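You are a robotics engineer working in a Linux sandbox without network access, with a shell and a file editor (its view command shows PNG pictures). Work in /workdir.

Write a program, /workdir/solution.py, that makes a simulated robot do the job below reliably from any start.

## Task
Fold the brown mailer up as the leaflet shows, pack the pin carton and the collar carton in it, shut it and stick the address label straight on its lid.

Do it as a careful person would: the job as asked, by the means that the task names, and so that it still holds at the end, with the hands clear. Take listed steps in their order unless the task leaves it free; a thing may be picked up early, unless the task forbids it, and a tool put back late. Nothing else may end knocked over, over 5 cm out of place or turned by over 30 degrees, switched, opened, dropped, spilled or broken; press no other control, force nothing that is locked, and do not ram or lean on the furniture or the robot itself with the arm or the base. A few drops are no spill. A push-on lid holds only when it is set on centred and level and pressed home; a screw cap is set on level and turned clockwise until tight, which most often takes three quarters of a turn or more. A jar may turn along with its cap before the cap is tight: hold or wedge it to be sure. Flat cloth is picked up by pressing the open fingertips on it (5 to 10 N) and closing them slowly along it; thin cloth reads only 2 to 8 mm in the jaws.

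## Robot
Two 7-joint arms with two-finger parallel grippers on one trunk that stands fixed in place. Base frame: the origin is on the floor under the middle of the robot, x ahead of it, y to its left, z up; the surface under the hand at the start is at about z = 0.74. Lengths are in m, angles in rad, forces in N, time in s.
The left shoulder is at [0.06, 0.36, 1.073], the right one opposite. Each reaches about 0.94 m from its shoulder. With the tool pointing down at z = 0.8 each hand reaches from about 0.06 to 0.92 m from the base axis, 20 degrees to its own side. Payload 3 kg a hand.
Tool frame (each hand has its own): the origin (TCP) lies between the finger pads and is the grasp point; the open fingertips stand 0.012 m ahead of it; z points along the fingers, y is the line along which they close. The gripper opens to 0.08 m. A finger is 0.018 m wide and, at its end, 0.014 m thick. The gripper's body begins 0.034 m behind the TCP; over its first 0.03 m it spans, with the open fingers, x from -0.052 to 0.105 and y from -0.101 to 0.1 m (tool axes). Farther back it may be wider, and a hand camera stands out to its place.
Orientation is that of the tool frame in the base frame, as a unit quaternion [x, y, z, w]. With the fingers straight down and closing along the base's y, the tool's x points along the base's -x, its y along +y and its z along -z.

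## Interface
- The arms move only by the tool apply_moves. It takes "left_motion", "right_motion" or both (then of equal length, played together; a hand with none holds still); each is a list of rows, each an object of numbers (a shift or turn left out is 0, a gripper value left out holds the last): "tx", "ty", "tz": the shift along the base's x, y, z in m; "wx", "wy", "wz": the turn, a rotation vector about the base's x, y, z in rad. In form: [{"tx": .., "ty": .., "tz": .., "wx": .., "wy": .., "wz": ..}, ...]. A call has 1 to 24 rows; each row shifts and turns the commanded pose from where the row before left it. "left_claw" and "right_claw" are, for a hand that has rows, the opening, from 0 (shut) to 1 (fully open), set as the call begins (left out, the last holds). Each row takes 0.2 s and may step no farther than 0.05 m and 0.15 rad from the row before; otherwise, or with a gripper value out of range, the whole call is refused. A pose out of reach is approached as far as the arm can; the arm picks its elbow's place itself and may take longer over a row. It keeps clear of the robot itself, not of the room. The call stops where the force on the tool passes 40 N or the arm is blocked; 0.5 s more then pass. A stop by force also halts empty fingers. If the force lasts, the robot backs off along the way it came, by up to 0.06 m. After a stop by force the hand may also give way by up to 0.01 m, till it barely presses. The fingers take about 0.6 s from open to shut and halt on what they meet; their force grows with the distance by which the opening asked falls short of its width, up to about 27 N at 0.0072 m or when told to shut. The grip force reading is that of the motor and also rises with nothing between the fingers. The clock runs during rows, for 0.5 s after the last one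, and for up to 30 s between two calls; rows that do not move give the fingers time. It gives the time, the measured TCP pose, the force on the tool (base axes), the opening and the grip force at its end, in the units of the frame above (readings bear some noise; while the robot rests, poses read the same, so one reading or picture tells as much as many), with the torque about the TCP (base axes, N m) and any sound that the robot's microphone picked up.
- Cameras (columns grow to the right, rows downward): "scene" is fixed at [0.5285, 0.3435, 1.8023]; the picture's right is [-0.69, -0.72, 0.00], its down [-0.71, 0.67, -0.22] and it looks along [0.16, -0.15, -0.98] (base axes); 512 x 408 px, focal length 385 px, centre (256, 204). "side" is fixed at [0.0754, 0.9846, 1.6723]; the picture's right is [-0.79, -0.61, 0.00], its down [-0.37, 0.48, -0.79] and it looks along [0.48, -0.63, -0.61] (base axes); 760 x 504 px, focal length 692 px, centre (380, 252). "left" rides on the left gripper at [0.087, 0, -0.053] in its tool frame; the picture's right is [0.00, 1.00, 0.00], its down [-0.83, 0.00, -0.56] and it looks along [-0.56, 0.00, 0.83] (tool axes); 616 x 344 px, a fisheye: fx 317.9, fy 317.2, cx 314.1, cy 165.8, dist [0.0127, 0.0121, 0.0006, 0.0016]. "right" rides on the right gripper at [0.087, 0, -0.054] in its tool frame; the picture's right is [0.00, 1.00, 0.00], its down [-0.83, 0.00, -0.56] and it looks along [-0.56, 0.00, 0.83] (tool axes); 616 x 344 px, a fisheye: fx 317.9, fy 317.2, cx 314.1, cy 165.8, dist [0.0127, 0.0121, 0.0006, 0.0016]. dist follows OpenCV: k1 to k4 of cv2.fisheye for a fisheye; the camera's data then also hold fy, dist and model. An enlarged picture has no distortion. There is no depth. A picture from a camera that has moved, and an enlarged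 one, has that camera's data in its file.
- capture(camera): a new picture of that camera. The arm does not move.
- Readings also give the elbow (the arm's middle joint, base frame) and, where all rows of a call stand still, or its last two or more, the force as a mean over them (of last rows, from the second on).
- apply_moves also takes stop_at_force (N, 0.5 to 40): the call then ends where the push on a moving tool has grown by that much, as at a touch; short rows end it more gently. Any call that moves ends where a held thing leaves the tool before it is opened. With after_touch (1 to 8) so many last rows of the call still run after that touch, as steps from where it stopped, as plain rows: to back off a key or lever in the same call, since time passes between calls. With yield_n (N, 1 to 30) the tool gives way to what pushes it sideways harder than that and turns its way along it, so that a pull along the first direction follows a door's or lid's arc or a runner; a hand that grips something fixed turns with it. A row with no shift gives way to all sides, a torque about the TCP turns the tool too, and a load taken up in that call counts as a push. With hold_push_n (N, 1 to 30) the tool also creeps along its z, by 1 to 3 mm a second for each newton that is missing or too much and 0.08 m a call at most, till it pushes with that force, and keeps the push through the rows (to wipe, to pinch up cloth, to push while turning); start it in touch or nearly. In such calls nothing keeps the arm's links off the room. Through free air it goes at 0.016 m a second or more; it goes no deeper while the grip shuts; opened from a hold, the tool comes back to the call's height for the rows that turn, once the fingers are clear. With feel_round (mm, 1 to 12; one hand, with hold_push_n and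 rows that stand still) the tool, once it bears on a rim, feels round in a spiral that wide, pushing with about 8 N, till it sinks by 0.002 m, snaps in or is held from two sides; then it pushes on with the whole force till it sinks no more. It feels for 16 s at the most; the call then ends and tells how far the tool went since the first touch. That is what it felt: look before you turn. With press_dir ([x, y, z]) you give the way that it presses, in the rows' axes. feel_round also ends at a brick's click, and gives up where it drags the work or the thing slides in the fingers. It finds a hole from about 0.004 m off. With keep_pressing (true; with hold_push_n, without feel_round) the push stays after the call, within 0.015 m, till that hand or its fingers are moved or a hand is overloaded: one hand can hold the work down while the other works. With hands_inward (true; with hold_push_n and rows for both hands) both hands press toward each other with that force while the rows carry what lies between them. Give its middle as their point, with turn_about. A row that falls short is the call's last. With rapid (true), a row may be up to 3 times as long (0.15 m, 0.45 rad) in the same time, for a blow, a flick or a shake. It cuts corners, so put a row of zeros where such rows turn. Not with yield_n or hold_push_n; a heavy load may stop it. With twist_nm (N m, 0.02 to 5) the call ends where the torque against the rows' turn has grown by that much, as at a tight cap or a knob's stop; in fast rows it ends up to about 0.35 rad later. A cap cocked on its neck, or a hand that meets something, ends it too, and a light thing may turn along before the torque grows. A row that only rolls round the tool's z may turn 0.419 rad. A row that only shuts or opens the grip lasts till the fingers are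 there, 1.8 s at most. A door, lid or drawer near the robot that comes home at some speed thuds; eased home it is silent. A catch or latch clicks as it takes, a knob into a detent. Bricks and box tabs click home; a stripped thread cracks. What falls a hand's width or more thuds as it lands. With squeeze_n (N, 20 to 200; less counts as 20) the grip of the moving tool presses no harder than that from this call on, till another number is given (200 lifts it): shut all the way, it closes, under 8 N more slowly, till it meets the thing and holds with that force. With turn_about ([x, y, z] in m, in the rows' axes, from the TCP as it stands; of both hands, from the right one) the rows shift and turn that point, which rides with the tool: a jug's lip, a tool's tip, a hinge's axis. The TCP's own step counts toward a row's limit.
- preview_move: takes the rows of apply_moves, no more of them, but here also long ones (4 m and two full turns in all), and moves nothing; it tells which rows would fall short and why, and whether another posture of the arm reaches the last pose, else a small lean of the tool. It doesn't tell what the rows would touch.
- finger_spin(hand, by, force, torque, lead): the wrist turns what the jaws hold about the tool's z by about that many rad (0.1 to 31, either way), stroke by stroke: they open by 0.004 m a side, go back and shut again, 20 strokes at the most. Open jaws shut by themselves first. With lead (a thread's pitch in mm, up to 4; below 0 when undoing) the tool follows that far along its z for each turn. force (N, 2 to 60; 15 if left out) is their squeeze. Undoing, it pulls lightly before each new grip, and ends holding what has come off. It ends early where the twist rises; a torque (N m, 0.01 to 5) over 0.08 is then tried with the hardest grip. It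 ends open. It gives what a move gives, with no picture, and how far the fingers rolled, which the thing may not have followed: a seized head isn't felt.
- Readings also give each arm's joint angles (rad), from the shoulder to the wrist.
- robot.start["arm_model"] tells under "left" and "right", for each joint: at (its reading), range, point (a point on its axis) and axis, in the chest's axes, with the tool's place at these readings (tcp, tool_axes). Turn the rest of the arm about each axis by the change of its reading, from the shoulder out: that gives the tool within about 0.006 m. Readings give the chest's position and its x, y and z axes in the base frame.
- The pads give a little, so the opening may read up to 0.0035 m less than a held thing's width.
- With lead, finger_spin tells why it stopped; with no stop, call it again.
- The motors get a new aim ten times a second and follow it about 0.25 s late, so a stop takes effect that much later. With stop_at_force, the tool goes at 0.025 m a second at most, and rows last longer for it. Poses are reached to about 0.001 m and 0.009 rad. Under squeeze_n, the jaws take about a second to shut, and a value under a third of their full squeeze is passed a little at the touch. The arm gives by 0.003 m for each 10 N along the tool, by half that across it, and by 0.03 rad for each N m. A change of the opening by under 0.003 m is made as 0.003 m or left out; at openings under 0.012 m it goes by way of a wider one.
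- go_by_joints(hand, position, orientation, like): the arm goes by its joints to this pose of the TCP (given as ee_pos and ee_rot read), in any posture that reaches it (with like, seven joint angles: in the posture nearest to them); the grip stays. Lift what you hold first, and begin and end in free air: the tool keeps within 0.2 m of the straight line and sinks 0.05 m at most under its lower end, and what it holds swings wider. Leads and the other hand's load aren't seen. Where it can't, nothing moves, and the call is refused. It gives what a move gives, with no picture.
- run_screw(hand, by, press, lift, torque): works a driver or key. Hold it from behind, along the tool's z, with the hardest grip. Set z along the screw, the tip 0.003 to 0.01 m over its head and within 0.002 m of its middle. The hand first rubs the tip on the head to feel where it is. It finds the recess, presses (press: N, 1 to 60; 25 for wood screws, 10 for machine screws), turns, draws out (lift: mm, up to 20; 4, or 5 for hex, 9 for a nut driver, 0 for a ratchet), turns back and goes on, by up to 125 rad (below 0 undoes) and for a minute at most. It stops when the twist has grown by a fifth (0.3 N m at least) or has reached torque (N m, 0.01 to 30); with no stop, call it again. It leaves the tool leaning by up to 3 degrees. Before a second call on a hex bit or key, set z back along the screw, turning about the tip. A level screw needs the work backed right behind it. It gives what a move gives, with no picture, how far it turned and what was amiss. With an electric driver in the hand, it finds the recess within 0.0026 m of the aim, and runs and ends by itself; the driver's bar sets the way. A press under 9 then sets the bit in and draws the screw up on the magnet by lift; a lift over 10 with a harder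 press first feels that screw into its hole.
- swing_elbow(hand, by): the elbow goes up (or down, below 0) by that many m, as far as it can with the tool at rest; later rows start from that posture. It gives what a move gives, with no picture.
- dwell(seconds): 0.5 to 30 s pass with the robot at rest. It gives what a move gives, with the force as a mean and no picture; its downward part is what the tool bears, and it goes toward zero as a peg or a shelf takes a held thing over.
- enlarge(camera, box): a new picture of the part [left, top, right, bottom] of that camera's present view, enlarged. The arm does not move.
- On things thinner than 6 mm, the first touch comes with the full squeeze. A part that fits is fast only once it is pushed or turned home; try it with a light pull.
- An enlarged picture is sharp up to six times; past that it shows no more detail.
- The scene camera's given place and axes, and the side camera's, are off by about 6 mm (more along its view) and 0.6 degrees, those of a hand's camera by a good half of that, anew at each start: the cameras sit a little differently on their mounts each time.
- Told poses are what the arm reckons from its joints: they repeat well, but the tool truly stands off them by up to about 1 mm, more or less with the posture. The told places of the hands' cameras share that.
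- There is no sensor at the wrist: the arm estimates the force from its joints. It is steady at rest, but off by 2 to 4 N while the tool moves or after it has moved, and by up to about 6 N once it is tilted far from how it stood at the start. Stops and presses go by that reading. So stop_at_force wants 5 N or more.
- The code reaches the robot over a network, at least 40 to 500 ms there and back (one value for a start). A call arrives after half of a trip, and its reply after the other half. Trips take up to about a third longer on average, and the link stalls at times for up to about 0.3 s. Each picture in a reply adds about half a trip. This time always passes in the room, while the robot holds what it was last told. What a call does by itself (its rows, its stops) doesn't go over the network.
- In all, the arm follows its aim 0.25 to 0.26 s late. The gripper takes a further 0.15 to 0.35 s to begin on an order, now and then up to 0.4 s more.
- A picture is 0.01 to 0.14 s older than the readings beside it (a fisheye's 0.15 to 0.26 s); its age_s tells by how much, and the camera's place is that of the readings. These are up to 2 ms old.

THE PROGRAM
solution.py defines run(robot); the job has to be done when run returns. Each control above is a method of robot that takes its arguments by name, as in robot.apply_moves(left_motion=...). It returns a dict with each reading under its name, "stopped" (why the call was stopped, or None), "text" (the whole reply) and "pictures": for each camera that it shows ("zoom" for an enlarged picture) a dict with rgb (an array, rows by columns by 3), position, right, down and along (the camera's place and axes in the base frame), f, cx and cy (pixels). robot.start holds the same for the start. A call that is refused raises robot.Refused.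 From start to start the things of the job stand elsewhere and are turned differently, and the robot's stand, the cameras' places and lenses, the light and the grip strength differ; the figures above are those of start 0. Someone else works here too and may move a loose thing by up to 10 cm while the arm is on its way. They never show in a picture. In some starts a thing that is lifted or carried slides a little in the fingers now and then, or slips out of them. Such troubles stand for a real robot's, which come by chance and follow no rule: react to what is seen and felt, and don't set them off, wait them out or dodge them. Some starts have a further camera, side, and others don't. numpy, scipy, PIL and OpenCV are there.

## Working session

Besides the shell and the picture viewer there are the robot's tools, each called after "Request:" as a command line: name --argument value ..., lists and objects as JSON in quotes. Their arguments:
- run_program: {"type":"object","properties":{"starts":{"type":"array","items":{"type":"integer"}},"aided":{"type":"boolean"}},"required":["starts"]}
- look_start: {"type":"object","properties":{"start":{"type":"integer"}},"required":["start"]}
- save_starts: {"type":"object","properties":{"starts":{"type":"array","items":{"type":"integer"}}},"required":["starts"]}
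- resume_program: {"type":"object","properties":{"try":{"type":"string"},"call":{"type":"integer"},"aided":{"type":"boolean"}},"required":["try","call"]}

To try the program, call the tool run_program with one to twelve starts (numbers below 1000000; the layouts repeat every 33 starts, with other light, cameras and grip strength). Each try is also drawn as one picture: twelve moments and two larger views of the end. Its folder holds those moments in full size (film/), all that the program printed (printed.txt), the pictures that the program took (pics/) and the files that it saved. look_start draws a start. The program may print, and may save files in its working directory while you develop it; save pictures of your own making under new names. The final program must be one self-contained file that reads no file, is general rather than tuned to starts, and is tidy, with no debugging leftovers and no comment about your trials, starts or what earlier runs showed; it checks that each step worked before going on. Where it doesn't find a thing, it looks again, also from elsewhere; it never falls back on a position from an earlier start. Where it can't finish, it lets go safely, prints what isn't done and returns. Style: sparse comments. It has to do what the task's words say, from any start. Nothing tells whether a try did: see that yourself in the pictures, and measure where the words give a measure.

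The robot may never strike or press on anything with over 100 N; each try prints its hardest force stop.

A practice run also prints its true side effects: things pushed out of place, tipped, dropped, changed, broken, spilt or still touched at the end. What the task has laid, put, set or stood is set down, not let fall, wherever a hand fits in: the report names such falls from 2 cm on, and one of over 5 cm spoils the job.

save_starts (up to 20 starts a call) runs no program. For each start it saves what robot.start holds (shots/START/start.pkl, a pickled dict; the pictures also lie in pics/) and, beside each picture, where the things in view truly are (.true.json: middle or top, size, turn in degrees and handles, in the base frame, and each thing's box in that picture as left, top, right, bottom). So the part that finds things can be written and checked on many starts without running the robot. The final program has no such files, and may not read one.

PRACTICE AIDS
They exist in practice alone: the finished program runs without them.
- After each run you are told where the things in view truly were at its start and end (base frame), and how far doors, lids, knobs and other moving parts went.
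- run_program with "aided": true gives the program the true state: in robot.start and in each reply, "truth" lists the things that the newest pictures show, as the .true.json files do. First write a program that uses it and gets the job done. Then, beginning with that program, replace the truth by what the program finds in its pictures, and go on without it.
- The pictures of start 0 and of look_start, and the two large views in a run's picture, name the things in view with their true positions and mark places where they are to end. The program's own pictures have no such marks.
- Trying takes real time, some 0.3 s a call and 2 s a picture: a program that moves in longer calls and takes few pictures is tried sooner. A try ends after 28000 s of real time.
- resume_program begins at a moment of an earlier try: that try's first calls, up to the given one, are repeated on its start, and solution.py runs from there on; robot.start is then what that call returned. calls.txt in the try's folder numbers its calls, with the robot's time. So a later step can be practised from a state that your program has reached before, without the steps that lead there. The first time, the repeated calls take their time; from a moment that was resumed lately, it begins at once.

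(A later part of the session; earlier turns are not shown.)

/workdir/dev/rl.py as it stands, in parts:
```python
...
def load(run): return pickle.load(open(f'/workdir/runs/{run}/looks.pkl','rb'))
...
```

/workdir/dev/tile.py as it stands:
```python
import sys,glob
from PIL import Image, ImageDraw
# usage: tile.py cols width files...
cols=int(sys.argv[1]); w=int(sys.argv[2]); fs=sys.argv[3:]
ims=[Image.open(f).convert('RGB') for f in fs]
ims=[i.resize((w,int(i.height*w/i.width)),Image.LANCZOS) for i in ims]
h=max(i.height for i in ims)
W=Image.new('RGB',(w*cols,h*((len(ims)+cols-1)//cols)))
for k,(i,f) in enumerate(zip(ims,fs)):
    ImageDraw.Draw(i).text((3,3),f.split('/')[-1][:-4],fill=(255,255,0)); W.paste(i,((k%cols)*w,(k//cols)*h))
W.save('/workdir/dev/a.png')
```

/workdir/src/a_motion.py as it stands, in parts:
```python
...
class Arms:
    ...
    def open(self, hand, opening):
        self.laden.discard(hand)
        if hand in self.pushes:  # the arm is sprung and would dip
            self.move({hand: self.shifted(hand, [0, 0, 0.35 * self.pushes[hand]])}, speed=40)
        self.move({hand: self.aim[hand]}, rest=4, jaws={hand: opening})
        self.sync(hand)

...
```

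```bash
cd /workdir && cat src/a_motion.py; grep -n "def carton_inside" -A22 src/c_sight.py; grep -n "def carton_in_hand\|def carton_slid" -A22 src/c_sight.py
```

```text
"""Folds the mailer up, packs the two cartons, shuts it and labels it.

Lengths are in mm and angles in degrees, except in the robot's calls and in Chain (m, rad).
"""
import itertools
import math

import cv2
import numpy as np
from scipy.optimize import least_squares
from scipy.spatial.transform import Rotation as Rot

HANDS = ("left", "right")
OTHER = {"left": "right", "right": "left"}

TABLE_Z = 740
TRAVEL_Z = 1060

# Points of the hand in the tool frame (mm).
TIP = (0, 0, 12)
TIP_AHEAD = (-9, 0, 12)  # fingertip edge on the side away from the camera
TIP_BEHIND = (9, 0, 12)


class Failed(Exception):
    """The job can't go on."""


class Mishap(Exception):
    """A step went wrong and may be tried again."""


def cos(a):
    return math.cos(math.radians(a))


def sin(a):
    return math.sin(math.radians(a))


def wrap(a):
    return (a + 180) % 360 - 180


def rot(axis, a):
    return Rot.from_euler(axis, a, degrees=True)


def hand_rot(camera, lean=0.0, towards=None):
    """Fingers down, camera at this bearing, wrist leant towards a bearing (the camera's by default)."""
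    towards = camera if towards is None else towards
    tilt = Rot.from_rotvec(math.radians(lean) * np.array([-sin(towards), cos(towards), 0]))
    return tilt * rot("z", camera) * rot("x", 180)


class Frame:
    """A level frame."""

    def __init__(self, x, y, z, yaw):
        self.origin = np.array([x, y, z], float)
        self.yaw = yaw
        self.rot = rot("z", yaw)

    def point(self, p):
        return self.origin + self.rot.apply(np.asarray(p, float))

    def pose(self, p, q, at=TIP):
        """The tool pose that puts the hand's point `at` on p."""
        q = self.rot * q
        return self.point(p) - q.apply(np.asarray(at, float)), q


WORLD = Frame(0, 0, 0, 0)


class Chain:
    """One arm's joints. It tells from which posture a path keeps clear of their ends."""

    def __init__(self, start, hand):
        model = start["arm_model"][hand]
        chest, axes = np.array(start["chest position"]), np.array(start["chest axes"])
        self.outward = 1 if hand == "left" else -1
        self.zero, self.range = np.array(model["at"]), np.array(model["range"])
        self.points = chest + np.array(model["point"]) @ axes
        self.axes = np.array(model["axis"]) @ axes
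        self.axes /= np.linalg.norm(self.axes, axis=1)[:, None]
        self.tcp, self.tool = chest + np.array(model["tcp"]) @ axes, (np.array(model["tool_axes"]) @ axes).T

    def forward(self, joints):
        turn, shift, points, axes = np.eye(3), np.zeros(3), [], []
        for point, axis, by in zip(self.points, self.axes, joints - self.zero):
            points.append(turn @ point + shift)
            axes.append(turn @ axis)
            step = cv2.Rodrigues(axes[-1] * by)[0]
            turn, shift = step @ turn, step @ (shift - points[-1]) + points[-1]
        return turn @ self.tcp + shift, turn @ self.tool, np.array(points), np.array(axes)

    def forearm(self, joints):
        """Points from the elbow to the last joint."""
        points = self.forward(joints)[2]
        return np.vstack([np.linspace(points[3], points[5], 6), points[6]])

    def jacobian(self, joints):
        tcp, tool, points, axes = self.forward(joints)
        return tcp, tool, np.vstack([np.cross(axes, tcp - points).T, 0.3 * axes.T])

    def follow(self, joints, poses):
        """The joint angles along a path, each step taken with the least joint motion; None if out of reach."""
        trace = []
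        for p, q in poses:
            for _ in range(80):
                tcp, tool, J = self.jacobian(joints)
                error = np.r_[p / 1000 - tcp, 0.3 * cv2.Rodrigues(q.as_matrix() @ tool.T)[0].ravel()]
                size = np.linalg.norm(error)
                if size < 0.002:
                    break
                joints = joints + J.T @ np.linalg.solve(J @ J.T + 1e-4 * np.eye(6), error * min(1, 0.03 / size))
                trace.append(joints)
            else:
                return None
        return np.array(trace or [joints])

    def brought_to(self, joints, p):
        """The pose and the joints once the shoulder and the elbow have brought the tool to this point."""
        for _ in range(20):
            tcp, tool, J = self.jacobian(joints)
            step = np.r_[0.5 * np.linalg.pinv(J[:3, :4], 0.02) @ (p / 1000 - tcp), 0, 0, 0]
            joints = np.clip(joints + step, self.range[:, 0] + 0.1, self.range[:, 1] - 0.1)
        return (1000 * tcp, Rot.from_matrix(tool)), joints

    def swings(self, pose, wrist):
        """The postures that the arm passes through as its elbow swings with the tool held at this pose."""
        p, q = pose
        reach = p / 1000 - self.points[0]
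        seed = np.array([math.atan2(reach[1], reach[0]), 0.3, 0, 2, wrist, 1, -0.8])
        _, tool, _, axes = self.forward(seed)
        roll = (Rot.align_vectors([tool[:, 2]], [q.apply([0, 0, 1])])[0] * q).apply([1, 0, 0]) @ tool
        seed[6] += math.atan2(roll[1], roll[0]) * np.sign(axes[6] @ tool[:, 2])
        first = self.follow(seed, [pose])
        if first is None:
            return
        yield first[-1]
        for sign in (1, -1):
            joints, way = first[-1], sign * np.linalg.svd(self.jacobian(first[-1])[2])[2][-1]
            for _ in range(8):
                free = np.linalg.svd(self.jacobian(joints)[2])[2][-1]
                way = free * np.sign(free @ way)
                trace = self.follow(joints + 0.35 * way, [pose])
                if trace is None:
                    break
                joints = trace[-1]
                yield joints

    def postures(self, poses, level=False, other_arm=np.zeros((1, 3))):
        """(merit, joints) for the first pose, the roomiest for the whole path first."""
        found = []
        for wrist in (0, -2, 2) if level else (0,):
            for joints in self.swings(poses[0], wrist):
                joints = joints - 2 * np.pi * np.round((joints - self.range.mean(1)) / (2 * np.pi))
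                trace = self.follow(joints, poses)
                if trace is None:
                    continue
                points = np.array([self.forearm(j) for j in trace[::-3]])
                gap = np.linalg.norm(points[:, :-1, None] - other_arm, axis=-1).min()
                from_other = np.linalg.norm(points[..., :2] - self.points[0, :2] * [1, -1], axis=-1).min()
                to_ends = min((trace - self.range[:, 0]).min(), (self.range[:, 1] - trace).min())
                room = min(to_ends, 4 * from_other - 0.7, 0.5)
                x, y, z = points[:, 0].T
                off_trunk = not level or ((x > 0.06) | (abs(y) > 0.22)).all()
                if room > 0.03 and z.min() > 1 and off_trunk:
                    twist = 0.05 * abs(joints[2]) + (0 if level else 0.1 * np.abs(trace[:, 4]).max())
                    crowding = np.clip(15 * (0.22 - gap), 0, 0.4) + 15 * max(1.05 - z.min(), 0)
                    found.append((room - twist - crowding, joints))
        return sorted(found, key=lambda f: -f[0])


class Arms:
    def __init__(self, robot):
        self.robot = robot
        self.last = robot.start
        self.chains = {hand: Chain(robot.start, hand) for hand in HANDS}
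        self.aim = {}
        self.clicks = 0
        self.laden = set()
        self.pushes = {}
        self.latest = "left"
        self.sync(*HANDS)

    def pose(self, hand):
        return np.array(self.last[hand + "_ee_pos"]) * 1000, Rot.from_quat(self.last[hand + "_ee_rot"])

    def at(self, hand, point=TIP):
        p, q = self.pose(hand)
        return p + q.apply(np.asarray(point, float))

    def joints(self, hand):
        return np.array(self.last[hand + "_joint angles"])

    def force(self, hand):
        return np.array(self.last[hand + "_contact_force"])

    def width(self, hand):
        return self.last[hand + "_grip_width"] * 1000

    def sync(self, *hands):
        for hand in hands:
            self.aim[hand] = self.pose(hand)

    def latest_first(self):
        return self.latest, OTHER[self.latest]

    def rows(self, paths, speed, spin):
        rows = {hand: [] for hand in paths}
        now = dict(self.aim)
        for i in range(max(map(len, paths.values()))):
            steps = {}
            for hand, path in paths.items():
                p, q = path[min(i, len(path) - 1)]
                steps[hand] = np.r_[(p - now[hand][0]) / 1000, (q * now[hand][1].inv()).as_rotvec()]
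                now[hand] = (p, q)
            seconds = max(max(1000 * np.linalg.norm(s[:3]) / speed, math.degrees(np.linalg.norm(s[3:])) / spin)
                          for s in steps.values())
            n = max(1, math.ceil(seconds / 0.2 - 1e-6))
            for hand, s in steps.items():
                rows[hand] += [dict(zip(("tx", "ty", "tz", "wx", "wy", "wz"), map(float, s / n)))] * n
        return rows, now

    def move(self, paths, speed=200, spin=40, rest=0, jaws=None, **options):
        """Runs each hand through its poses. False if the move was stopped."""
        paths = {hand: path if isinstance(path, list) else [path] for hand, path in paths.items()}
        rows, end = self.rows(paths, speed, spin)
        self.latest = next(iter(paths))
        self.pushes = {hand: force for hand, force in self.pushes.items() if hand not in paths}
        for hand, opening in (jaws or {}).items():
            options[hand + "_claw"] = float(np.clip(opening / 80, 0, 1))
        rows = {hand: r + [{"tx": 0.0}] * rest for hand, r in rows.items()}
        for i in range(0, len(next(iter(rows.values()))), 24):
            chunk = {hand + "_motion": r[i:i + 24] for hand, r in rows.items()}
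            self.last = self.robot.apply_moves(**chunk, **options)
            self.clicks += sum(line.startswith("heard") and "click" in line for line in self.last["text"].splitlines())
            if self.last["stopped"] or "out of reach" in self.last["text"]:
                self.sync(*paths)
                return False
        self.aim = end
        return True

    def go(self, hand, path, jaws=None, **options):
        """A move that has to go through. Card that springs out of the jaws ends a call, but does no harm."""
        path = path if isinstance(path, list) else [path]
        for _ in range(4):
            if self.move({hand: path}, jaws=None if jaws is None else {hand: jaws}, **options):
                return
            if "left the tool" not in (self.last["stopped"] or ""):
                break
            if hand in self.laden:
                raise Mishap(f"it slipped out of the {hand} hand")
            path = path[np.argmin([np.linalg.norm(p - self.aim[hand][0]) for p, _ in path]):]
        raise Mishap(f"the {hand} hand " + ("was stopped" if self.last["stopped"] else "fell short"))

    def entry(self, hand, pose):
        """A pose with the fingers down, high over this one and within easy reach."""
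        p, q = pose
        shoulder = 1000 * self.chains[hand].points[0][:2]
        out = p[:2] - shoulder
        return (np.r_[shoulder + out * min(1, 690 / np.linalg.norm(out)), TRAVEL_Z],
                Rot.align_vectors([[0, 0, -1]], [q.apply([0, 0, 1])])[0] * q)

    def ready(self, hand, poses, level=False):
        """Goes, high over everything, to a posture that suits these poses; it ends over the first.

        With level, the hand works lying down and goes straight to the first pose, with its wrist either way up.
        """
        p, q = self.aim[hand]
        if p[2] < TRAVEL_Z - (140 if level else 40):
            self.move({hand: (self.entry(hand, (p, q))[0], q)})
        if not level and poses[0][0][2] < TRAVEL_Z - 20:
            poses = [self.entry(hand, poses[0])] + poses
        other_arm = self.chains[OTHER[hand]].forearm(self.joints(OTHER[hand]))
        for _, joints in self.chains[hand].postures(poses, level, other_arm)[:12:2]:
            if self.by_joints(hand, poses[0], joints) or self.in_hops(hand, poses[0], joints):
                return
        raise Mishap(f"the {hand} arm can't reach its work")

    def by_joints(self, hand, pose, joints):
        try:
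            self.last = self.robot.go_by_joints(hand=hand, position=(pose[0] / 1000).tolist(),
                                                orientation=pose[1].as_quat().tolist(), like=joints.tolist())
        except self.robot.Refused:
            return False
        self.sync(hand)
        return True

    def in_hops(self, hand, pose, joints):
        """Changes the posture bit by bit, so that the fingertips keep to a straight line."""
        chain, p, first = self.chains[hand], self.pose(hand)[0], self.joints(hand)
        for t in np.linspace(0, 1, 3 + int(np.abs(joints - first).max() / 0.7))[1:-1]:
            self.by_joints(hand, *chain.brought_to(first + t * (joints - first), p + t * (pose[0] - p)))
        return self.by_joints(hand, pose, joints)

    def reaches(self, hand, poses):
        return bool(self.chains[hand].postures([self.entry(hand, poses[0])] + poses))

    def shifted(self, hand, by):
        p, q = self.aim[hand]
        return p + by, q

    def open(self, hand, opening):
        self.laden.discard(hand)
        if hand in self.pushes:  # the arm is sprung and would dip
            self.move({hand: self.shifted(hand, [0, 0, 0.35 * self.pushes[hand]])}, speed=40)
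        self.move({hand: self.aim[hand]}, rest=4, jaws={hand: opening})
        self.sync(hand)

    def pinch(self, hand):
        for _ in range(2):
            if self.move({hand: self.aim[hand]}, rest=7, jaws={hand: 0}, squeeze_n=20):
                break
        return self.width(hand)

    def wait(self, seconds):
        self.last = self.robot.dwell(seconds=seconds)

    def touch_down(self, hand, depth, level):
        """Sinks until the hand bears on something, which has to be at about this level."""
        self.sync(hand)
        for _ in range(3):
            if self.move({hand: self.shifted(hand, [0, 0, -depth])}, speed=6, stop_at_force=6):
                break
            if "limit" in (self.last["stopped"] or "") and OTHER[hand] in self.pushes:  # a jolt ends the other's push
                self.press(OTHER[hand], self.pushes[OTHER[hand]])
            lowest = min(self.at(hand, edge)[2] for edge in (TIP_AHEAD, TIP_BEHIND))
            if lowest < level + 2.2:
                return
            depth = lowest - level + 5
        raise Mishap(f"the {hand} hand didn't land where it should")

    def press(self, hand, force):
        self.move({hand: self.aim[hand]}, rest=8, hold_push_n=force, keep_pressing=True, press_dir=[0, 0, -1])
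        self.pushes[hand] = force

    def rise(self, hand, by):
        self.sync(hand)
        self.move({hand: self.shifted(hand, [0, 0, by])}, speed=100)
        self.sync(hand)

    def withdraw(self, hand):
        """Lets go of whatever the hand pinches and backs out along its fingers."""
        self.sync(hand)
        if self.aim[hand][0][2] < TRAVEL_Z - 40:
            self.open(hand, max(self.width(hand) + 12, 30))
            self.move({hand: self.shifted(hand, self.aim[hand][1].apply([0, 0, -70]))}, speed=60)
234:def carton_inside(view, name, box):
235-    """The pin carton goes in first; the collar carton is told from it by its blue rim."""
236-    inside = view.outline([box.point(block(146, 90, 20, 21))])[1]
237-    note(f"inside {(~view.green & ~view.brown)[inside].mean():.2f} {view.blue[inside].mean():.3f}")
238-    if name == "collar carton":
239-        return view.blue[inside].mean() > 0.025
240-    return (~view.green & ~view.brown)[inside].mean() > 0.18
241-
242-
243-def spot_label(view, near=None):
244-    """The frame of the label on its feeder, with y from the free end to the feeder, or None."""
245-    def stencil(frame):
246-        label, feeder = (on_map([piece]) for piece in feeder_pieces(frame))
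247-        return label, feeder & ~grown(label, 1)
248-
249-    z = TABLE_Z + FEEDER[2]
250-    place, radius = (np.array([650, -200]), 420) if near is None else (near.origin[:2], 160)
251-    score, *values = search(view, z, range(-180, 180, 8), stencil, place, radius, view.white, view.dark)
252-    if score > 0.65:
253-        values, length = fit([view], "label", lambda v: [frame_at(v, z).point(block(*LABEL, 0, 0))], values,
254-                             np.array([20, 20, 20]), (8, 5, 3))
255-        if length > 110:
256-            return frame_at(values, z)
```

```bash
cd /workdir && sed -n 527,552p runs/075_start2/calls.txt | cut -c1-200; ls runs/075_start2/pics | grep png | sed -n '/^5[6-9]\|^6[01]/p' | tr '\n' ' '; ls runs/075_start2/film; cat src/dbg.py | head -60
```

```text
527 1230.7 s capture
528 1237.2 s go_by_joints
529 1239.5 s apply_moves
530 1239.8 s capture
531 1242.0 s apply_moves
532 1244.2 s apply_moves
533 1247.8 s apply_moves
534 1248.0 s capture
535 1252.9 s apply_moves
536 1253.2 s capture
537 1254.5 s apply_moves
538 1255.8 s apply_moves
539 1259.6 s apply_moves
540 1262.0 s apply_moves
541 1264.0 s apply_moves
542 1265.4 s apply_moves
543 1267.5 s apply_moves
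544 1269.5 s apply_moves
545 1271.4 s apply_moves
546 1274.2 s go_by_joints
547 1276.0 s go_by_joints
548 1277.2 s dwell
549 1277.5 s enlarge
550 1277.9 s capture
551 1278.3 s capture
552 1283.7 s go_by_joints
561_left.png 564_scene.png 568_zoom.png 569_right.png 578_zoom.png 579_left.png 580_right.png 583_left.png 587_left.png 589_left.png 603_zoom.png 604_left.png 605_right.png 608_left.png 611_scene.png 614_left.png 618_left.png 00_0s.png
01_38s.png
02_84s.png
03_157s.png
04_240s.png
05_386s.png
06_494s.png
07_690s.png
08_852s.png
09_1149s.png
10_1291s.png
11_1410s.png


# ---- dev only
from PIL import Image
import pickle, time, traceback
TRUTH = {}
Frame.local = lambda self, p: self.rot.inv().apply(np.asarray(p, float) - self.origin)
VERB = 1
SPY = []
np.set_printoptions(precision=1, suppress=True, linewidth=200)
class Spy:
    def __init__(s, robot):
        s._r = robot; s.start = robot.start; s.Refused = robot.Refused; s.n = 0; s.t = 0; s.pics = []; s._take(robot.start)
    def _take(s, r):
        s.t = r.get('time', s.t)
        for t in r.get('truth', []): TRUTH[t['name'].replace('brown mailer ', '')] = dict(t, n=s.n)
    def __getattr__(s, k):
        f = getattr(s._r, k)
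        def g(**kw):
            try: r = f(**kw)
            except s.Refused as e:
                s.n += 1; note(f'  REFUSED {k} {kw.get("hand")} {np.round(kw.get("position", 0), 2).tolist()} {str(e)[:120]}'); raise
            s.n += 1; s._take(r)
            if k in ('capture', 'enlarge'): s.pics.append((s.n, kw['camera'], next(iter(r['pictures'].values()))))
            who = [x.name for x in traceback.extract_stack()[-6:-1] if x.name not in ('move', 'go', 'g', 'step', '<lambda>')][-1:]
            if r.get('stopped') and ('stop_at_force' not in kw or '40 N' in r['stopped']): note(f'  STOPPED {who} ' + r['stopped'][:110])
            if k in ('apply_moves', 'go_by_joints'):
                for l in r['text'].split('\n'):
                    if l.strip() and not l.startswith(('time', 'left_', 'right_', 'chest', 'left joints', 'right joints', 'stopped', 'stops so far')): note(f'  > {who} ' + l[:170], 1 if k == 'apply_moves' else 3)
            return r
        return g
def dbg_wrap(robot):
    SPY.append(Spy(robot)); return SPY[0]
def note(text, level=1):
    if level <= VERB: print(f'[{SPY[0].n}]', text)
def tframe(name):
    t = TRUTH[name]; return Frame(t['centre'][0] * 1000, t['centre'][1] * 1000, 740, t['yaw'])
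def terr(name, F, sym=360):
    if name not in TRUTH: return place_of(F).round(0)
    T = tframe(name); return np.r_[(F.origin - T.origin)[:2], wrap((F.yaw - T.yaw) * 360 / sym) * sym / 360]
def tfolds():
    ab = lambda n: ''.join(w[0] for w in n.split()) if n != 'lid' else 'lid'
    return ' '.join(f"{ab(n)}={t['now']:.0f}" for n, t in sorted(TRUTH.items()) if 'now' in t and abs(t['now']) > 2.5)
LOOKS = []
def dbg_look(job, results):
    b = min(results, key=lambda r: r[1] + 60 * (r is not results[0]))
    LOOKS.append(dict(n=SPY[0].n, pics=SPY[0].pics[-3:], near=place_of(job.box), states=[r[2] for r in results], truth={k: dict(v) for k, v in TRUTH.items()}, mounts=job.eyes.mounts.copy(), result=(place_of(b[0]), b[0].pieces, b[2])))
    note(f"  look t={SPY[0].t:.0f} at {place_of(b[0]).round(0)} err {terr('brown mailer', b[0])} misfit {[round(min(r[1], 99999)) for r in results]} {tfolds()}")
def dbg_survey(job):
    note(f"survey t={SPY[0].t:.0f} blank {place_of(job.box).round(0)} err {terr('brown mailer', job.box)} cartons {[terr(n, f, 180) for n, f in job.cartons.items()]} edge {job.table.edge} places {[place_of(p)[:2] for p in job.places]} room {job.table.clearance(FIRST_ROOM, place_of(job.places[0])):.0f} {job.table.clearance(SECOND_ROOM, place_of(job.places[1])):.0f}".replace('array', ''))
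    cv2.imwrite('room.png', np.clip(128 + job.table.room, 0, 255).astype(np.uint8)[::-1, ::-1])
    pickle.dump(dict(table=job.table.__dict__, box=place_of(job.box), places=[place_of(p) for p in job.places], mounts=job.eyes.mounts, cartons={n: place_of(f) for n, f in job.cartons.items()}), open('survey.pkl', 'wb'))
def dbg_end(job):
    if 'address label' in TRUTH and job.box is not None:
        job.eyes.view('scene'); M = tframe('brown mailer')
        for n in ('address label',) + tuple(CARTONS):
            if n in TRUTH: t = TRUTH[n]; note(f"end {n} {M.local(np.array(t['centre']) * 1000).round(0)} yaw {wrap(t['yaw'] - M.yaw)} tilt {t['tilt']}")
        note(tfolds())
    note(f'end t={SPY[0].t:.0f}')
    pickle.dump(LOOKS, open('looks.pkl', 'wb'))
```

```bash
cd /workdir/runs/075_start2/pics && ls | grep png | tr '\n' ' ' | cut -c1-1500; cd /workdir; python3 dev/tile.py 3 520 runs/075_start2/pics/{564_scene,578_zoom,583_left,587_left,589_left,603_zoom}.png
```

```text
000_left.png 000_right.png 000_scene.png 000_side.png 001_scene.png 005_scene.png 006_scene.png 011_zoom.png 012_left.png 013_right.png 018_zoom.png 019_left.png 021_right.png 026_left.png 027_right.png 028_scene.png 029_scene.png 030_scene.png 031_scene.png 035_left.png 049_scene.png 050_scene.png 054_left.png 061_scene.png 066_scene.png 069_left.png 084_scene.png 088_zoom.png 089_left.png 091_right.png 097_zoom.png 106_zoom.png 116_scene.png 123_zoom.png 124_left.png 125_right.png 131_zoom.png 139_zoom.png 148_scene.png 155_zoom.png 156_left.png 157_right.png 163_zoom.png 171_zoom.png 175_scene.png 181_zoom.png 182_left.png 183_right.png 189_zoom.png 197_zoom.png 202_scene.png 208_zoom.png 209_left.png 210_right.png 214_zoom.png 215_right.png 218_zoom.png 219_right.png 242_zoom.png 243_left.png 244_right.png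 248_zoom.png 249_left.png 252_zoom.png 253_left.png 281_zoom.png 282_left.png 283_right.png 288_zoom.png 289_right.png 299_zoom.png 300_left.png 301_right.png 306_zoom.png 307_right.png 342_zoom.png 343_left.png 344_right.png 349_zoom.png 350_left.png 385_zoom.png 386_left.png 387_right.png 391_zoom.png 392_right.png 416_zoom.png 417_left.png 418_right.png 422_zoom.png 423_right.png 458_zoom.png 459_left.png 460_right.png 464_zoom.png 465_left.png 488_zoom.png 489_left.png 490_right.png 495_zoom.png 496_left.png 525_zoom.png 526_left.png 527_right.png 531_zoom.png 532_left.png 533_right.png 536_left.png 539_scene.png 542_left.png 546_left.png 556_zoom.png 557_left.png 5
```

View /workdir/dev/a.png

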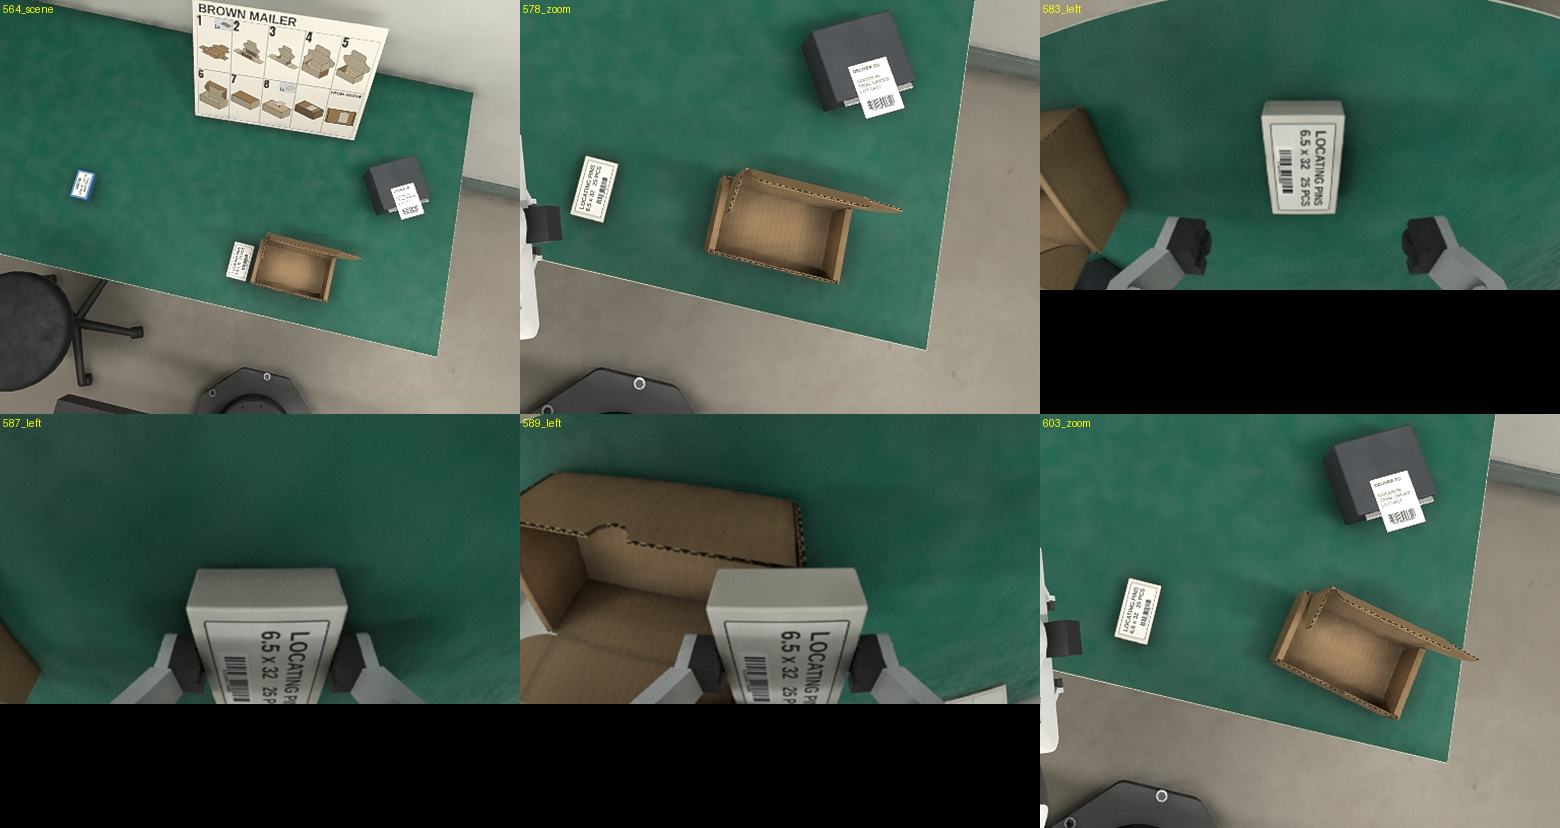

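```bash
cd /workdir && sed -n 28,45p runs/075_start2/printed.txt | cut -c1-230; grep -l "llw=[3-9][0-9].*tf=[12][0-9]$" runs/0[5-7]*/printed.txt | head -20; python3 dev/tile.py 3 520 runs/075_start2/pics/{488_zoom,525_zoom,531_zoom,539_scene,546_left,556_zoom}.png
```

```text
[400]    seat 12 23 22.4 w9.4
[402] roll a side wall in
[410]   look t=954 at [557.  31. -88.] err [-2.1 -0.6 -0.6] misfit [121, 2729, 32950] bw=89 fw=88 lbe=84 lfe=86 llw=9 lid=3 rbe=89 rfe=89 riw=88 row=90 rwt=92 tf=20
[415]    unmoved [  0. 398.]
[423]   edge 0.5 bite 8.1 [-1 11  0] [-2 -1 20] | [-1  7  5] [-2 -2 20]
[431] raise a side wall
[439]   look t=1036 at [554.  30. -87.] err [-1.6 -0.6 -0.5] misfit [783, 7505, 5531, 2138, 8361] bw=88 fw=90 lbe=85 lfe=87 liw=14 llw=85 low=48 rbe=89 rfe=89 riw=88 row=90 rwt=91 tf=20
[444]    unmoved [ 272. 2078.]
[459]   STOPPED ['_spy_go'] stopped in row 4 (left hand): the held thing left the tool; the commanded pose is now the measured one
[463]    seat 17 21 25.6 w9.0
[464]   > ['seat_tab'] heard: click
[464]    seat 12 26 22.6 w9.4
[466] roll a side wall in
[474]   look t=1120 at [568.  28. -91.] err [-1.3 -1.  -0.1] misfit [1296, 2681, 4742] bw=89 fw=90 lbe=89 lfe=89 liw=96 llw=90 low=90 lwt=83 rbe=89 rfe=89 riw=88 row=90 rwt=91 tf=20
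[480]   look t=1133 at [568.  28. -91.] err [-1.2 -0.9 -0. ] misfit [1299] bw=89 fw=90 lbe=89 lfe=89 liw=96 llw=90 low=90 lwt=83 rbe=89 rfe=89 riw=88 row=90 rwt=91 tf=20
[483] inside 0.00 0.000
While trying to pack the pin carton: INJECTED drop at -140.
[505]   look t=1184 at [568.  27. -91.] err [-1.2 -1.7  0.1] misfit [1282] bw=89 fw=90 lbe=89 lfe=89 liw=96 llw=90 low=90 lwt=83 rbe=89 rfe=89 riw=88 row=90 rwt=91 tf=20
runs/050_start30/printed.txt
runs/050_start9/printed.txt
runs/054_start1/printed.txt
runs/054_start13/printed.txt
runs/054_start17/printed.txt
runs/054_start20/printed.txt
runs/054_start22/printed.txt
runs/054_start8/printed.txt
runs/055_start1/printed.txt
runs/055_start13/printed.txt
runs/055_start20/printed.txt
runs/055_start24/printed.txt
runs/059_start12/printed.txt
runs/059_start16/printed.txt
runs/059_start2/printed.txt
runs/059_start28/printed.txt
runs/059_start32/printed.txt
runs/059_start6/printed.txt
runs/060_start1/printed.txt
runs/060_start10/printed.txt
```

View /workdir/dev/a.png

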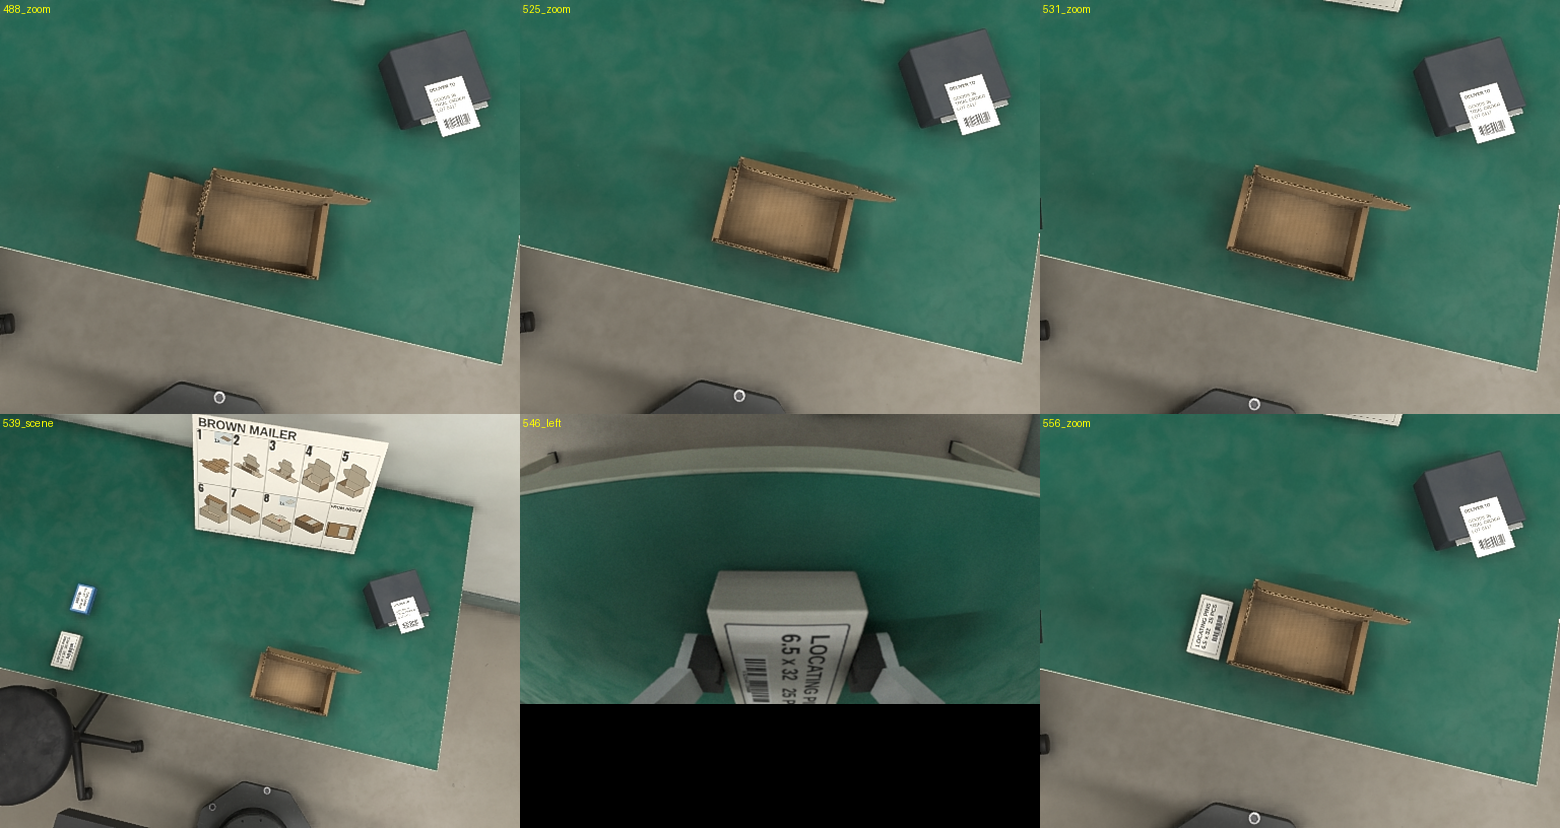

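```bash
cd /workdir && python3 - <<'E'
import glob,re
tot=0
for f in sorted(glob.glob('runs/0[5-7]*/printed.txt')):
    if int(f[5:8])<54: continue
    L=open(f).read().split('\n')
    if not any('survey' in l for l in L[:2]): continue
    out=[];last='';n=0
    for l in L:
        if 'fold a wing' in l: break
        m=re.match(r'\[\d+\] ((raise|turn|roll)[a-z ]*)$',l)
        if m: last=m.group(1)
        if 'look t=' in l and 'bw=' in l:
            n+=1
            w=re.findall(r'([lr]lw=-?\d+|lid=-?\d+)',l)
            if any('lw' in x for x in w): out.append((last[:10],' '.join(w)))
    if n>5: tot+=1
    if out: print(f[5:-12], out[:5])
print(tot)
E
sed -n 14,33p runs/075_start2/printed.txt | cut -c1-200
```

```text
060_start18 [('turn the e', 'llw=4'), ('turn the e', 'llw=4'), ('turn the e', 'llw=4'), ('raise a si', 'llw=4'), ('roll a sid', 'llw=4')]
067_start46 [('turn the e', 'lid=6 rlw=5'), ('turn the e', 'lid=6 rlw=4'), ('raise a si', 'lid=6 rlw=5'), ('roll a sid', 'lid=5 rlw=5'), ('raise a si', 'lid=5 rlw=4')]
067_start61 [('turn the e', 'lid=6 rlw=6'), ('turn the e', 'lid=6 rlw=5'), ('raise a si', 'lid=6 rlw=5'), ('roll a sid', 'lid=5 rlw=5'), ('raise a si', 'lid=5 rlw=5')]
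069_start100 [('turn the e', 'lid=6 rlw=11'), ('turn the e', 'lid=6 rlw=9'), ('raise a si', 'lid=6 rlw=9'), ('roll a sid', 'lid=6 rlw=13'), ('roll a sid', 'lid=6 rlw=13')]
069_start103 [('turn the e', 'llw=6 lid=3'), ('raise a si', 'llw=6 lid=3'), ('roll a sid', 'llw=6 lid=3'), ('raise a si', 'llw=9'), ('roll a sid', 'llw=11 lid=-3')]
075_start2 [('turn the e', 'llw=11 lid=3'), ('raise a si', 'llw=11 lid=3'), ('roll a sid', 'llw=9 lid=3'), ('raise a si', 'llw=85'), ('roll a sid', 'llw=90')]
075_start3 [('turn the e', 'llw=9 lid=4'), ('raise a si', 'llw=9 lid=4'), ('roll a sid', 'llw=7 lid=3'), ('raise a si', 'llw=10 lid=-3'), ('roll a sid', 'llw=12 lid=-4')]
80
[209]   look t=430 at [624.  82.   1.] err [-0.4 -0.6  0.2] misfit [22, 5377, 2712, 2011, 51, 8987] fw=87 lfe=-14 rfe=-14
[224]   edge 0.6 bite 8.4 [ 1 10  0] [-3 -7 30] | [ 2 13  7] [-3 -6 30]
[236] raise the back wall
[244]   look t=529 at [624.  81.   0.] err [-1.3  0.2  0.5] misfit [0, 38127, 26928, 19855, 12973, 43510] bw=85 fw=85 lbe=-10 lfe=-14 lid=4 rbe=-10 rfe=-14 tf=22
[261]   look t=575 at [558.  30. -90.] err [-1.7  0.   0. ] misfit [0] bw=79 fw=87 lbe=-10 lfe=-14 lid=4 rbe=-10 rfe=-14 tf=22
[293] turn the ears in
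[301]   look t=675 at [557.  30. -90.] err [-1.1 -0.  -0.1] misfit [0, 378, 215, 605] bw=77 fw=87 lbe=-10 lfe=-14 lid=3 rbe=86 rfe=88 tf=21
[333] turn the ears in
[341]   look t=784 at [554.  31. -90.] err [-0.6  0.6  0.2] misfit [254, 704, 495, 945] bw=74 fw=87 lbe=85 lfe=87 llw=11 lid=3 rbe=86 rfe=87 tf=21
[354]   edge 0.7 bite 7.2 [ -1 -13   0] [-1  0 19] | [-1 -9  6] [-1  0 19]
[362] raise a side wall
[370]   look t=862 at [554.  32. -90.] err [-1.3  1.   0.3] misfit [192, 6493, 4674, 1422, 7282] bw=74 fw=87 lbe=85 lfe=87 llw=11 lid=3 rbe=86 rfe=88 riw=13 row=48 tf=21
[399]    seat 17 20 25.5 w9.0
[400]   > ['seat_tab'] heard: click
[400]    seat 12 23 22.4 w9.4
[402] roll a side wall in
[410]   look t=954 at [557.  31. -88.] err [-2.1 -0.6 -0.6] misfit [121, 2729, 32950] bw=89 fw=88 lbe=84 lfe=86 llw=9 lid=3 rbe=89 rfe=89 riw=88 row=90 rwt=92 tf=20
[415]    unmoved [  0. 398.]
[423]   edge 0.5 bite 8.1 [-1 11  0] [-2 -1 20] | [-1  7  5] [-2 -2 20]
[431] raise a side wall
```

```bash
cd /workdir && cat > dev/wing.py <<'E'
import glob,re,pickle,sys
import numpy as np
class U(pickle.Unpickler):
    def find_class(s,m,n):
        try: return super().find_class(m,n)
        except Exception: return type(n,(),{})
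for f in sorted(glob.glob('runs/0[5-9]*/looks.pkl')):
    if int(f[5:8])<int(sys.argv[1]): continue
    L=U(open(f,'rb')).load()
    rows=[]
    for l in L:
        t={k:v['now'] for k,v in l['truth'].items() if 'now' in v}
        if t.get('back wall',0)>50: rows.append(t)
    if len(rows)<4: continue
    g=lambda r,k: r.get(k,np.nan)
    r=rows[0]
    ear=[x for x in rows if g(x,'left back ear')>60 and g(x,'right back ear')>60]
    if not ear: continue
    e=ear[0]
    print(f[5:-10].replace('_start',':'), f"bw {g(r,'back wall'):.0f}/{g(rows[1],'back wall'):.0f} lid {g(r,'lid'):.1f} tf {g(r,'tuck flap'):.0f} | {g(e,'back wall'):.0f} {g(e,'lid'):.1f} w {g(e,'left lid wing'):.1f} {g(e,'right lid wing'):.1f}")
E
python3 dev/wing.py 59 | paste - - | column -t -s$'\t'
```

```text
bash: column: command not found
```

```bash
cd /workdir && python3 dev/wing.py 59 | awk '{print $1,$3,$5,$7,"|",$10,$12,$13}' | paste - - -
```

```text
059:12 84/79 1.0 16 | -0.3 0.1 0.1	059:16 85/79 0.4 17 | -0.7 0.1 -1.3	059:2 85/80 1.1 17 | -0.3 0.0 0.1
059:28 84/80 1.1 15 | -0.4 0.0 0.0	059:32 84/80 1.1 18 | -0.4 0.0 0.3	059:6 84/79 1.1 17 | -0.3 0.1 0.0
060:1 84/79 1.0 17 | -0.4 -0.0 0.2	060:10 85/79 1.0 18 | -0.2 0.0 0.1	060:11 85/79 0.9 17 | -0.4 -0.0 0.0
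060:14 84/77 1.0 18 | -0.5 0.6 0.1	060:15 84/80 0.9 17 | -0.1 0.0 0.0	060:18 84/79 1.1 18 | -0.0 4.4 -0.4
060:27 84/78 1.1 17 | -0.1 0.0 0.1	060:3 84/77 1.1 16 | -0.2 0.1 0.1	060:4 84/78 2.9 17 | 1.7 0.1 0.4
060:5 84/79 0.9 17 | -0.3 0.1 -1.2	063:0 84/79 2.4 22 | 1.0 0.0 0.1	063:12 84/79 3.7 21 | 2.0 0.1 0.0
063:14 84/78 3.5 22 | 1.9 0.2 0.1	063:15 85/80 1.1 22 | -0.2 0.1 0.0	063:18 85/79 6.6 22 | 6.5 0.1 0.1
063:19 84/79 2.1 21 | 0.6 0.0 0.3	063:21 85/78 2.8 22 | 2.3 0.1 0.0	063:23 85/79 4.2 22 | 4.0 0.1 0.0
063:25 85/80 3.1 21 | 2.3 0.0 0.0	063:27 85/80 3.0 22 | 2.1 0.2 0.1	063:5 84/78 2.6 22 | 1.1 0.0 -1.0
063:7 84/78 5.0 21 | 4.3 0.1 0.0	065:12 84/79 1.0 21 | -0.4 0.1 0.0	065:17 84/80 6.7 22 | 6.4 0.1 0.2
065:21 85/79 3.8 22 | 3.1 0.0 0.0	065:22 85/78 5.6 24 | 5.5 0.1 0.0	065:23 85/78 7.4 22 | 7.1 0.0 0.0
065:26 84/80 4.3 22 | 2.5 0.0 0.5	065:29 86/79 5.5 22 | 5.2 0.1 -0.1	065:31 85/78 2.5 22 | 1.3 0.0 0.0
065:7 84/77 1.1 21 | -0.3 -0.0 0.0	065:8 85/81 2.6 22 | 2.1 -0.5 0.0	065:9 86/81 3.3 22 | 2.5 -1.4 0.0
067:35 86/80 4.7 22 | 4.3 0.1 0.1	067:39 84/81 4.7 21 | 4.9 0.1 -0.4	067:46 85/80 5.3 22 | 5.7 -0.5 4.5
067:49 85/80 3.2 22 | 2.8 0.1 0.0	067:50 84/74 2.3 22 | 0.9 0.1 0.2	067:53 85/80 1.0 22 | -0.2 0.3 0.2
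067:55 85/79 5.3 22 | 4.8 0.0 0.0	067:57 85/78 2.3 22 | 1.3 0.0 0.2	067:61 84/80 5.1 21 | 5.6 -0.5 5.0
067:62 85/80 0.9 22 | -0.3 0.1 -0.1	067:63 84/78 1.2 22 | -0.1 0.0 0.2	067:65 85/79 2.7 21 | 1.4 0.0 0.3
069:100 85/76 5.1 22 | 5.7 -0.7 9.1	069:103 85/80 3.3 22 | 3.0 6.4 -0.8	069:110 86/80 0.7 22 | -0.3 0.1 0.0
069:113 85/80 1.2 22 | -0.2 0.1 0.0	069:114 84/78 2.1 22 | 0.8 0.0 0.0	069:118 85/78 5.1 22 | 5.1 0.0 -0.0
075:100 84/80 3.6 21 | 2.5 0.0 0.5	075:11 85/79 0.9 22 | -0.4 0.1 -0.3	075:110 86/81 0.6 23 | -0.2 -0.8 0.5
075:113 86/80 0.9 23 | -0.4 0.1 0.0	075:12 85/79 1.8 22 | 0.6 0.1 0.0	075:17 84/80 5.3 22 | 4.4 0.1 0.2
075:2 85/79 3.8 22 | 3.4 11.3 -0.5	075:22 85/81 4.8 22 | 4.1 0.0 0.1	075:25 85/80 4.6 22 | 4.1 0.1 0.0
075:28 84/77 1.0 21 | -0.3 0.0 -0.0	075:3 85/79 4.4 22 | 3.7 8.8 -0.8	075:35 86/80 2.8 23 | 1.8 0.9 0.1
```

```bash
cd /workdir && ls runs/060_start1 runs/063_start18; for r in 060_start1 063_start18; do f=$(ls runs/$r/*.py 2>/dev/null | head -1); echo $f; done; grep -n "def fold_back" -A26 src_ctx9/e_steps.py; grep -n "def lift_edge" -A32 src_ctx9/e_steps.py
```

```text
runs/060_start1:
calls.txt
film
film.png
looks.pkl
pics
printed.txt
room.png
solution.py
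survey.pkl

runs/063_start18:
calls.txt
film
film.png
looks.pkl
pics
printed.txt
room.png
solution.py
survey.pkl
runs/060_start1/solution.py
runs/063_start18/solution.py
159:def fold_back(arms, box, unmoved):
160-    """The tuck and the lid are lifted first; the fingers then pass under them to the back wall."""
161-    def pose_at(out, z, lean):
162-        return box.pose([0, out, z], hand_rot(90, lean), TIP_AHEAD)
163-
164-    def behind(a):
165-        lean = np.interp(a, [90, 150], [50, 35])
166-        return pose_at(HALF_Y + 52 * cos(a) + 1.5 * sin(a), 1.5 + 52 * sin(a) - 1.5 * cos(a), lean)
167-
168-    swing = [pose_at(HALF_Y + r * cos(a), r * sin(a), lean)
169-             for a, r, lean in ((14, 194, 35), (30, 186, 40), (45, 187, 45), (58, 192, 45), (70, 198, 45), (82, 203, 45))]
170-    round_under = [pose_at(*p) for p in ((150, 185, 45), (215, 160, 45), (250, 110, 45), (240, 35, 42), (185, 34, 42),
171-                                         (120, 38, 44), (95, 44, 46), (72, 50, 49))]
172-    hold_down(arms, "right", lambda z: box.pose([-156, 0, z], hand_rot(180, 30), TIP_BEHIND), 30, 70, unmoved)
173-    arms.ready("left", [pose_at(280, 100, 0), pose_at(280, 0, 0)] + swing + round_under + [behind(156)])
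174-    arms.go("left", pose_at(280, 100, 0) if box.height("tuck") < 37 else pose_at(340, 130, 0), jaws=40)
175-    lift_edge(arms, "left", TUCK_Y, END_Y, box.height("tuck"), pose_at)
176-    arms.go("left", swing, speed=60)
177-    arms.wait(3)
178-    arms.go("left", round_under, speed=60)
179-    overfold(arms, "left", behind, 80, 153)
180-    arms.go("left", [pose_at(170, 70, 45), pose_at(200, 150, 0)])
181-    arms.rise("right", 100)
182-
183-
184-def wall_pinch(box, s, z, lean, ahead=0):
185-    return box.pose([s * 52, -HALF_Y - 1 - ahead, z], hand_rot(90 - 90 * s, lean))
106:def lift_edge(arms, hand, hinge, end, height, pose_at):
107-    """Raises a flat panel by friction on its cut edge, which lies at this height, then gets the fingertips under it.
108-
109-    pose_at(out, z, lean) is the pose with the fingertips' edge that far out from the box's middle.
110-    """
111-    def on_arc(beyond, a):
112-        r = end - hinge + beyond
113-        return pose_at(hinge + r * cos(a), level + r * sin(a), 0)
114-
115-    def under(a, lean, depth, overlap):
116-        r = end - hinge - overlap
117-        return pose_at(hinge + r * cos(a) - depth * sin(lean), 1.5 + r * sin(a) - depth * cos(lean), lean)
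118-
119-    if height > 37:
120-        arms.go(hand, [pose_at(end + 45, 100, 30), pose_at(end + 30, 28, 30)], speed=100)
121-        return
122-    arms.go(hand, pose_at(end + 6, 7, 0), speed=100, rest=1)
123-    arms.touch_down(hand, 13, TABLE_Z)
124-    level = arms.at(hand)[2] - TABLE_Z + 0.3
125-    arms.go(hand, [on_arc(3, 0), on_arc(-6.5, 0)], speed=10, rest=1)
126-    dbg_force(arms, hand)
127-    arms.go(hand, [on_arc(-6.5, a) for a in range(7, 43, 7)], speed=15, rest=3)
128-    dbg_force(arms, hand, f"edge {level:.1f}")
129-    arms.go(hand, [on_arc(19, 42), pose_at(end + 9, 25, 15), under(12, 12, 7, -7)], speed=50)
130-    arms.go(hand, [under(12, 12, 7, 4.5), under(20, 25, 9, 4.5), under(30, 30, 12, 3.5), under(38, 30, 15, 2.5)],
131-            speed=20)
132-
133-
134-def overfold(arms, hand, behind, first, peak):
135-    """Card springs back, so a wall is pushed far past upright and held there."""
136-    arms.go(hand, [behind(a) for a in range(first, 141, 10)], speed=40)
137-    arms.go(hand, [behind(a) for a in np.linspace(144, peak, 4)], speed=15)
138-    arms.wait(4)
```

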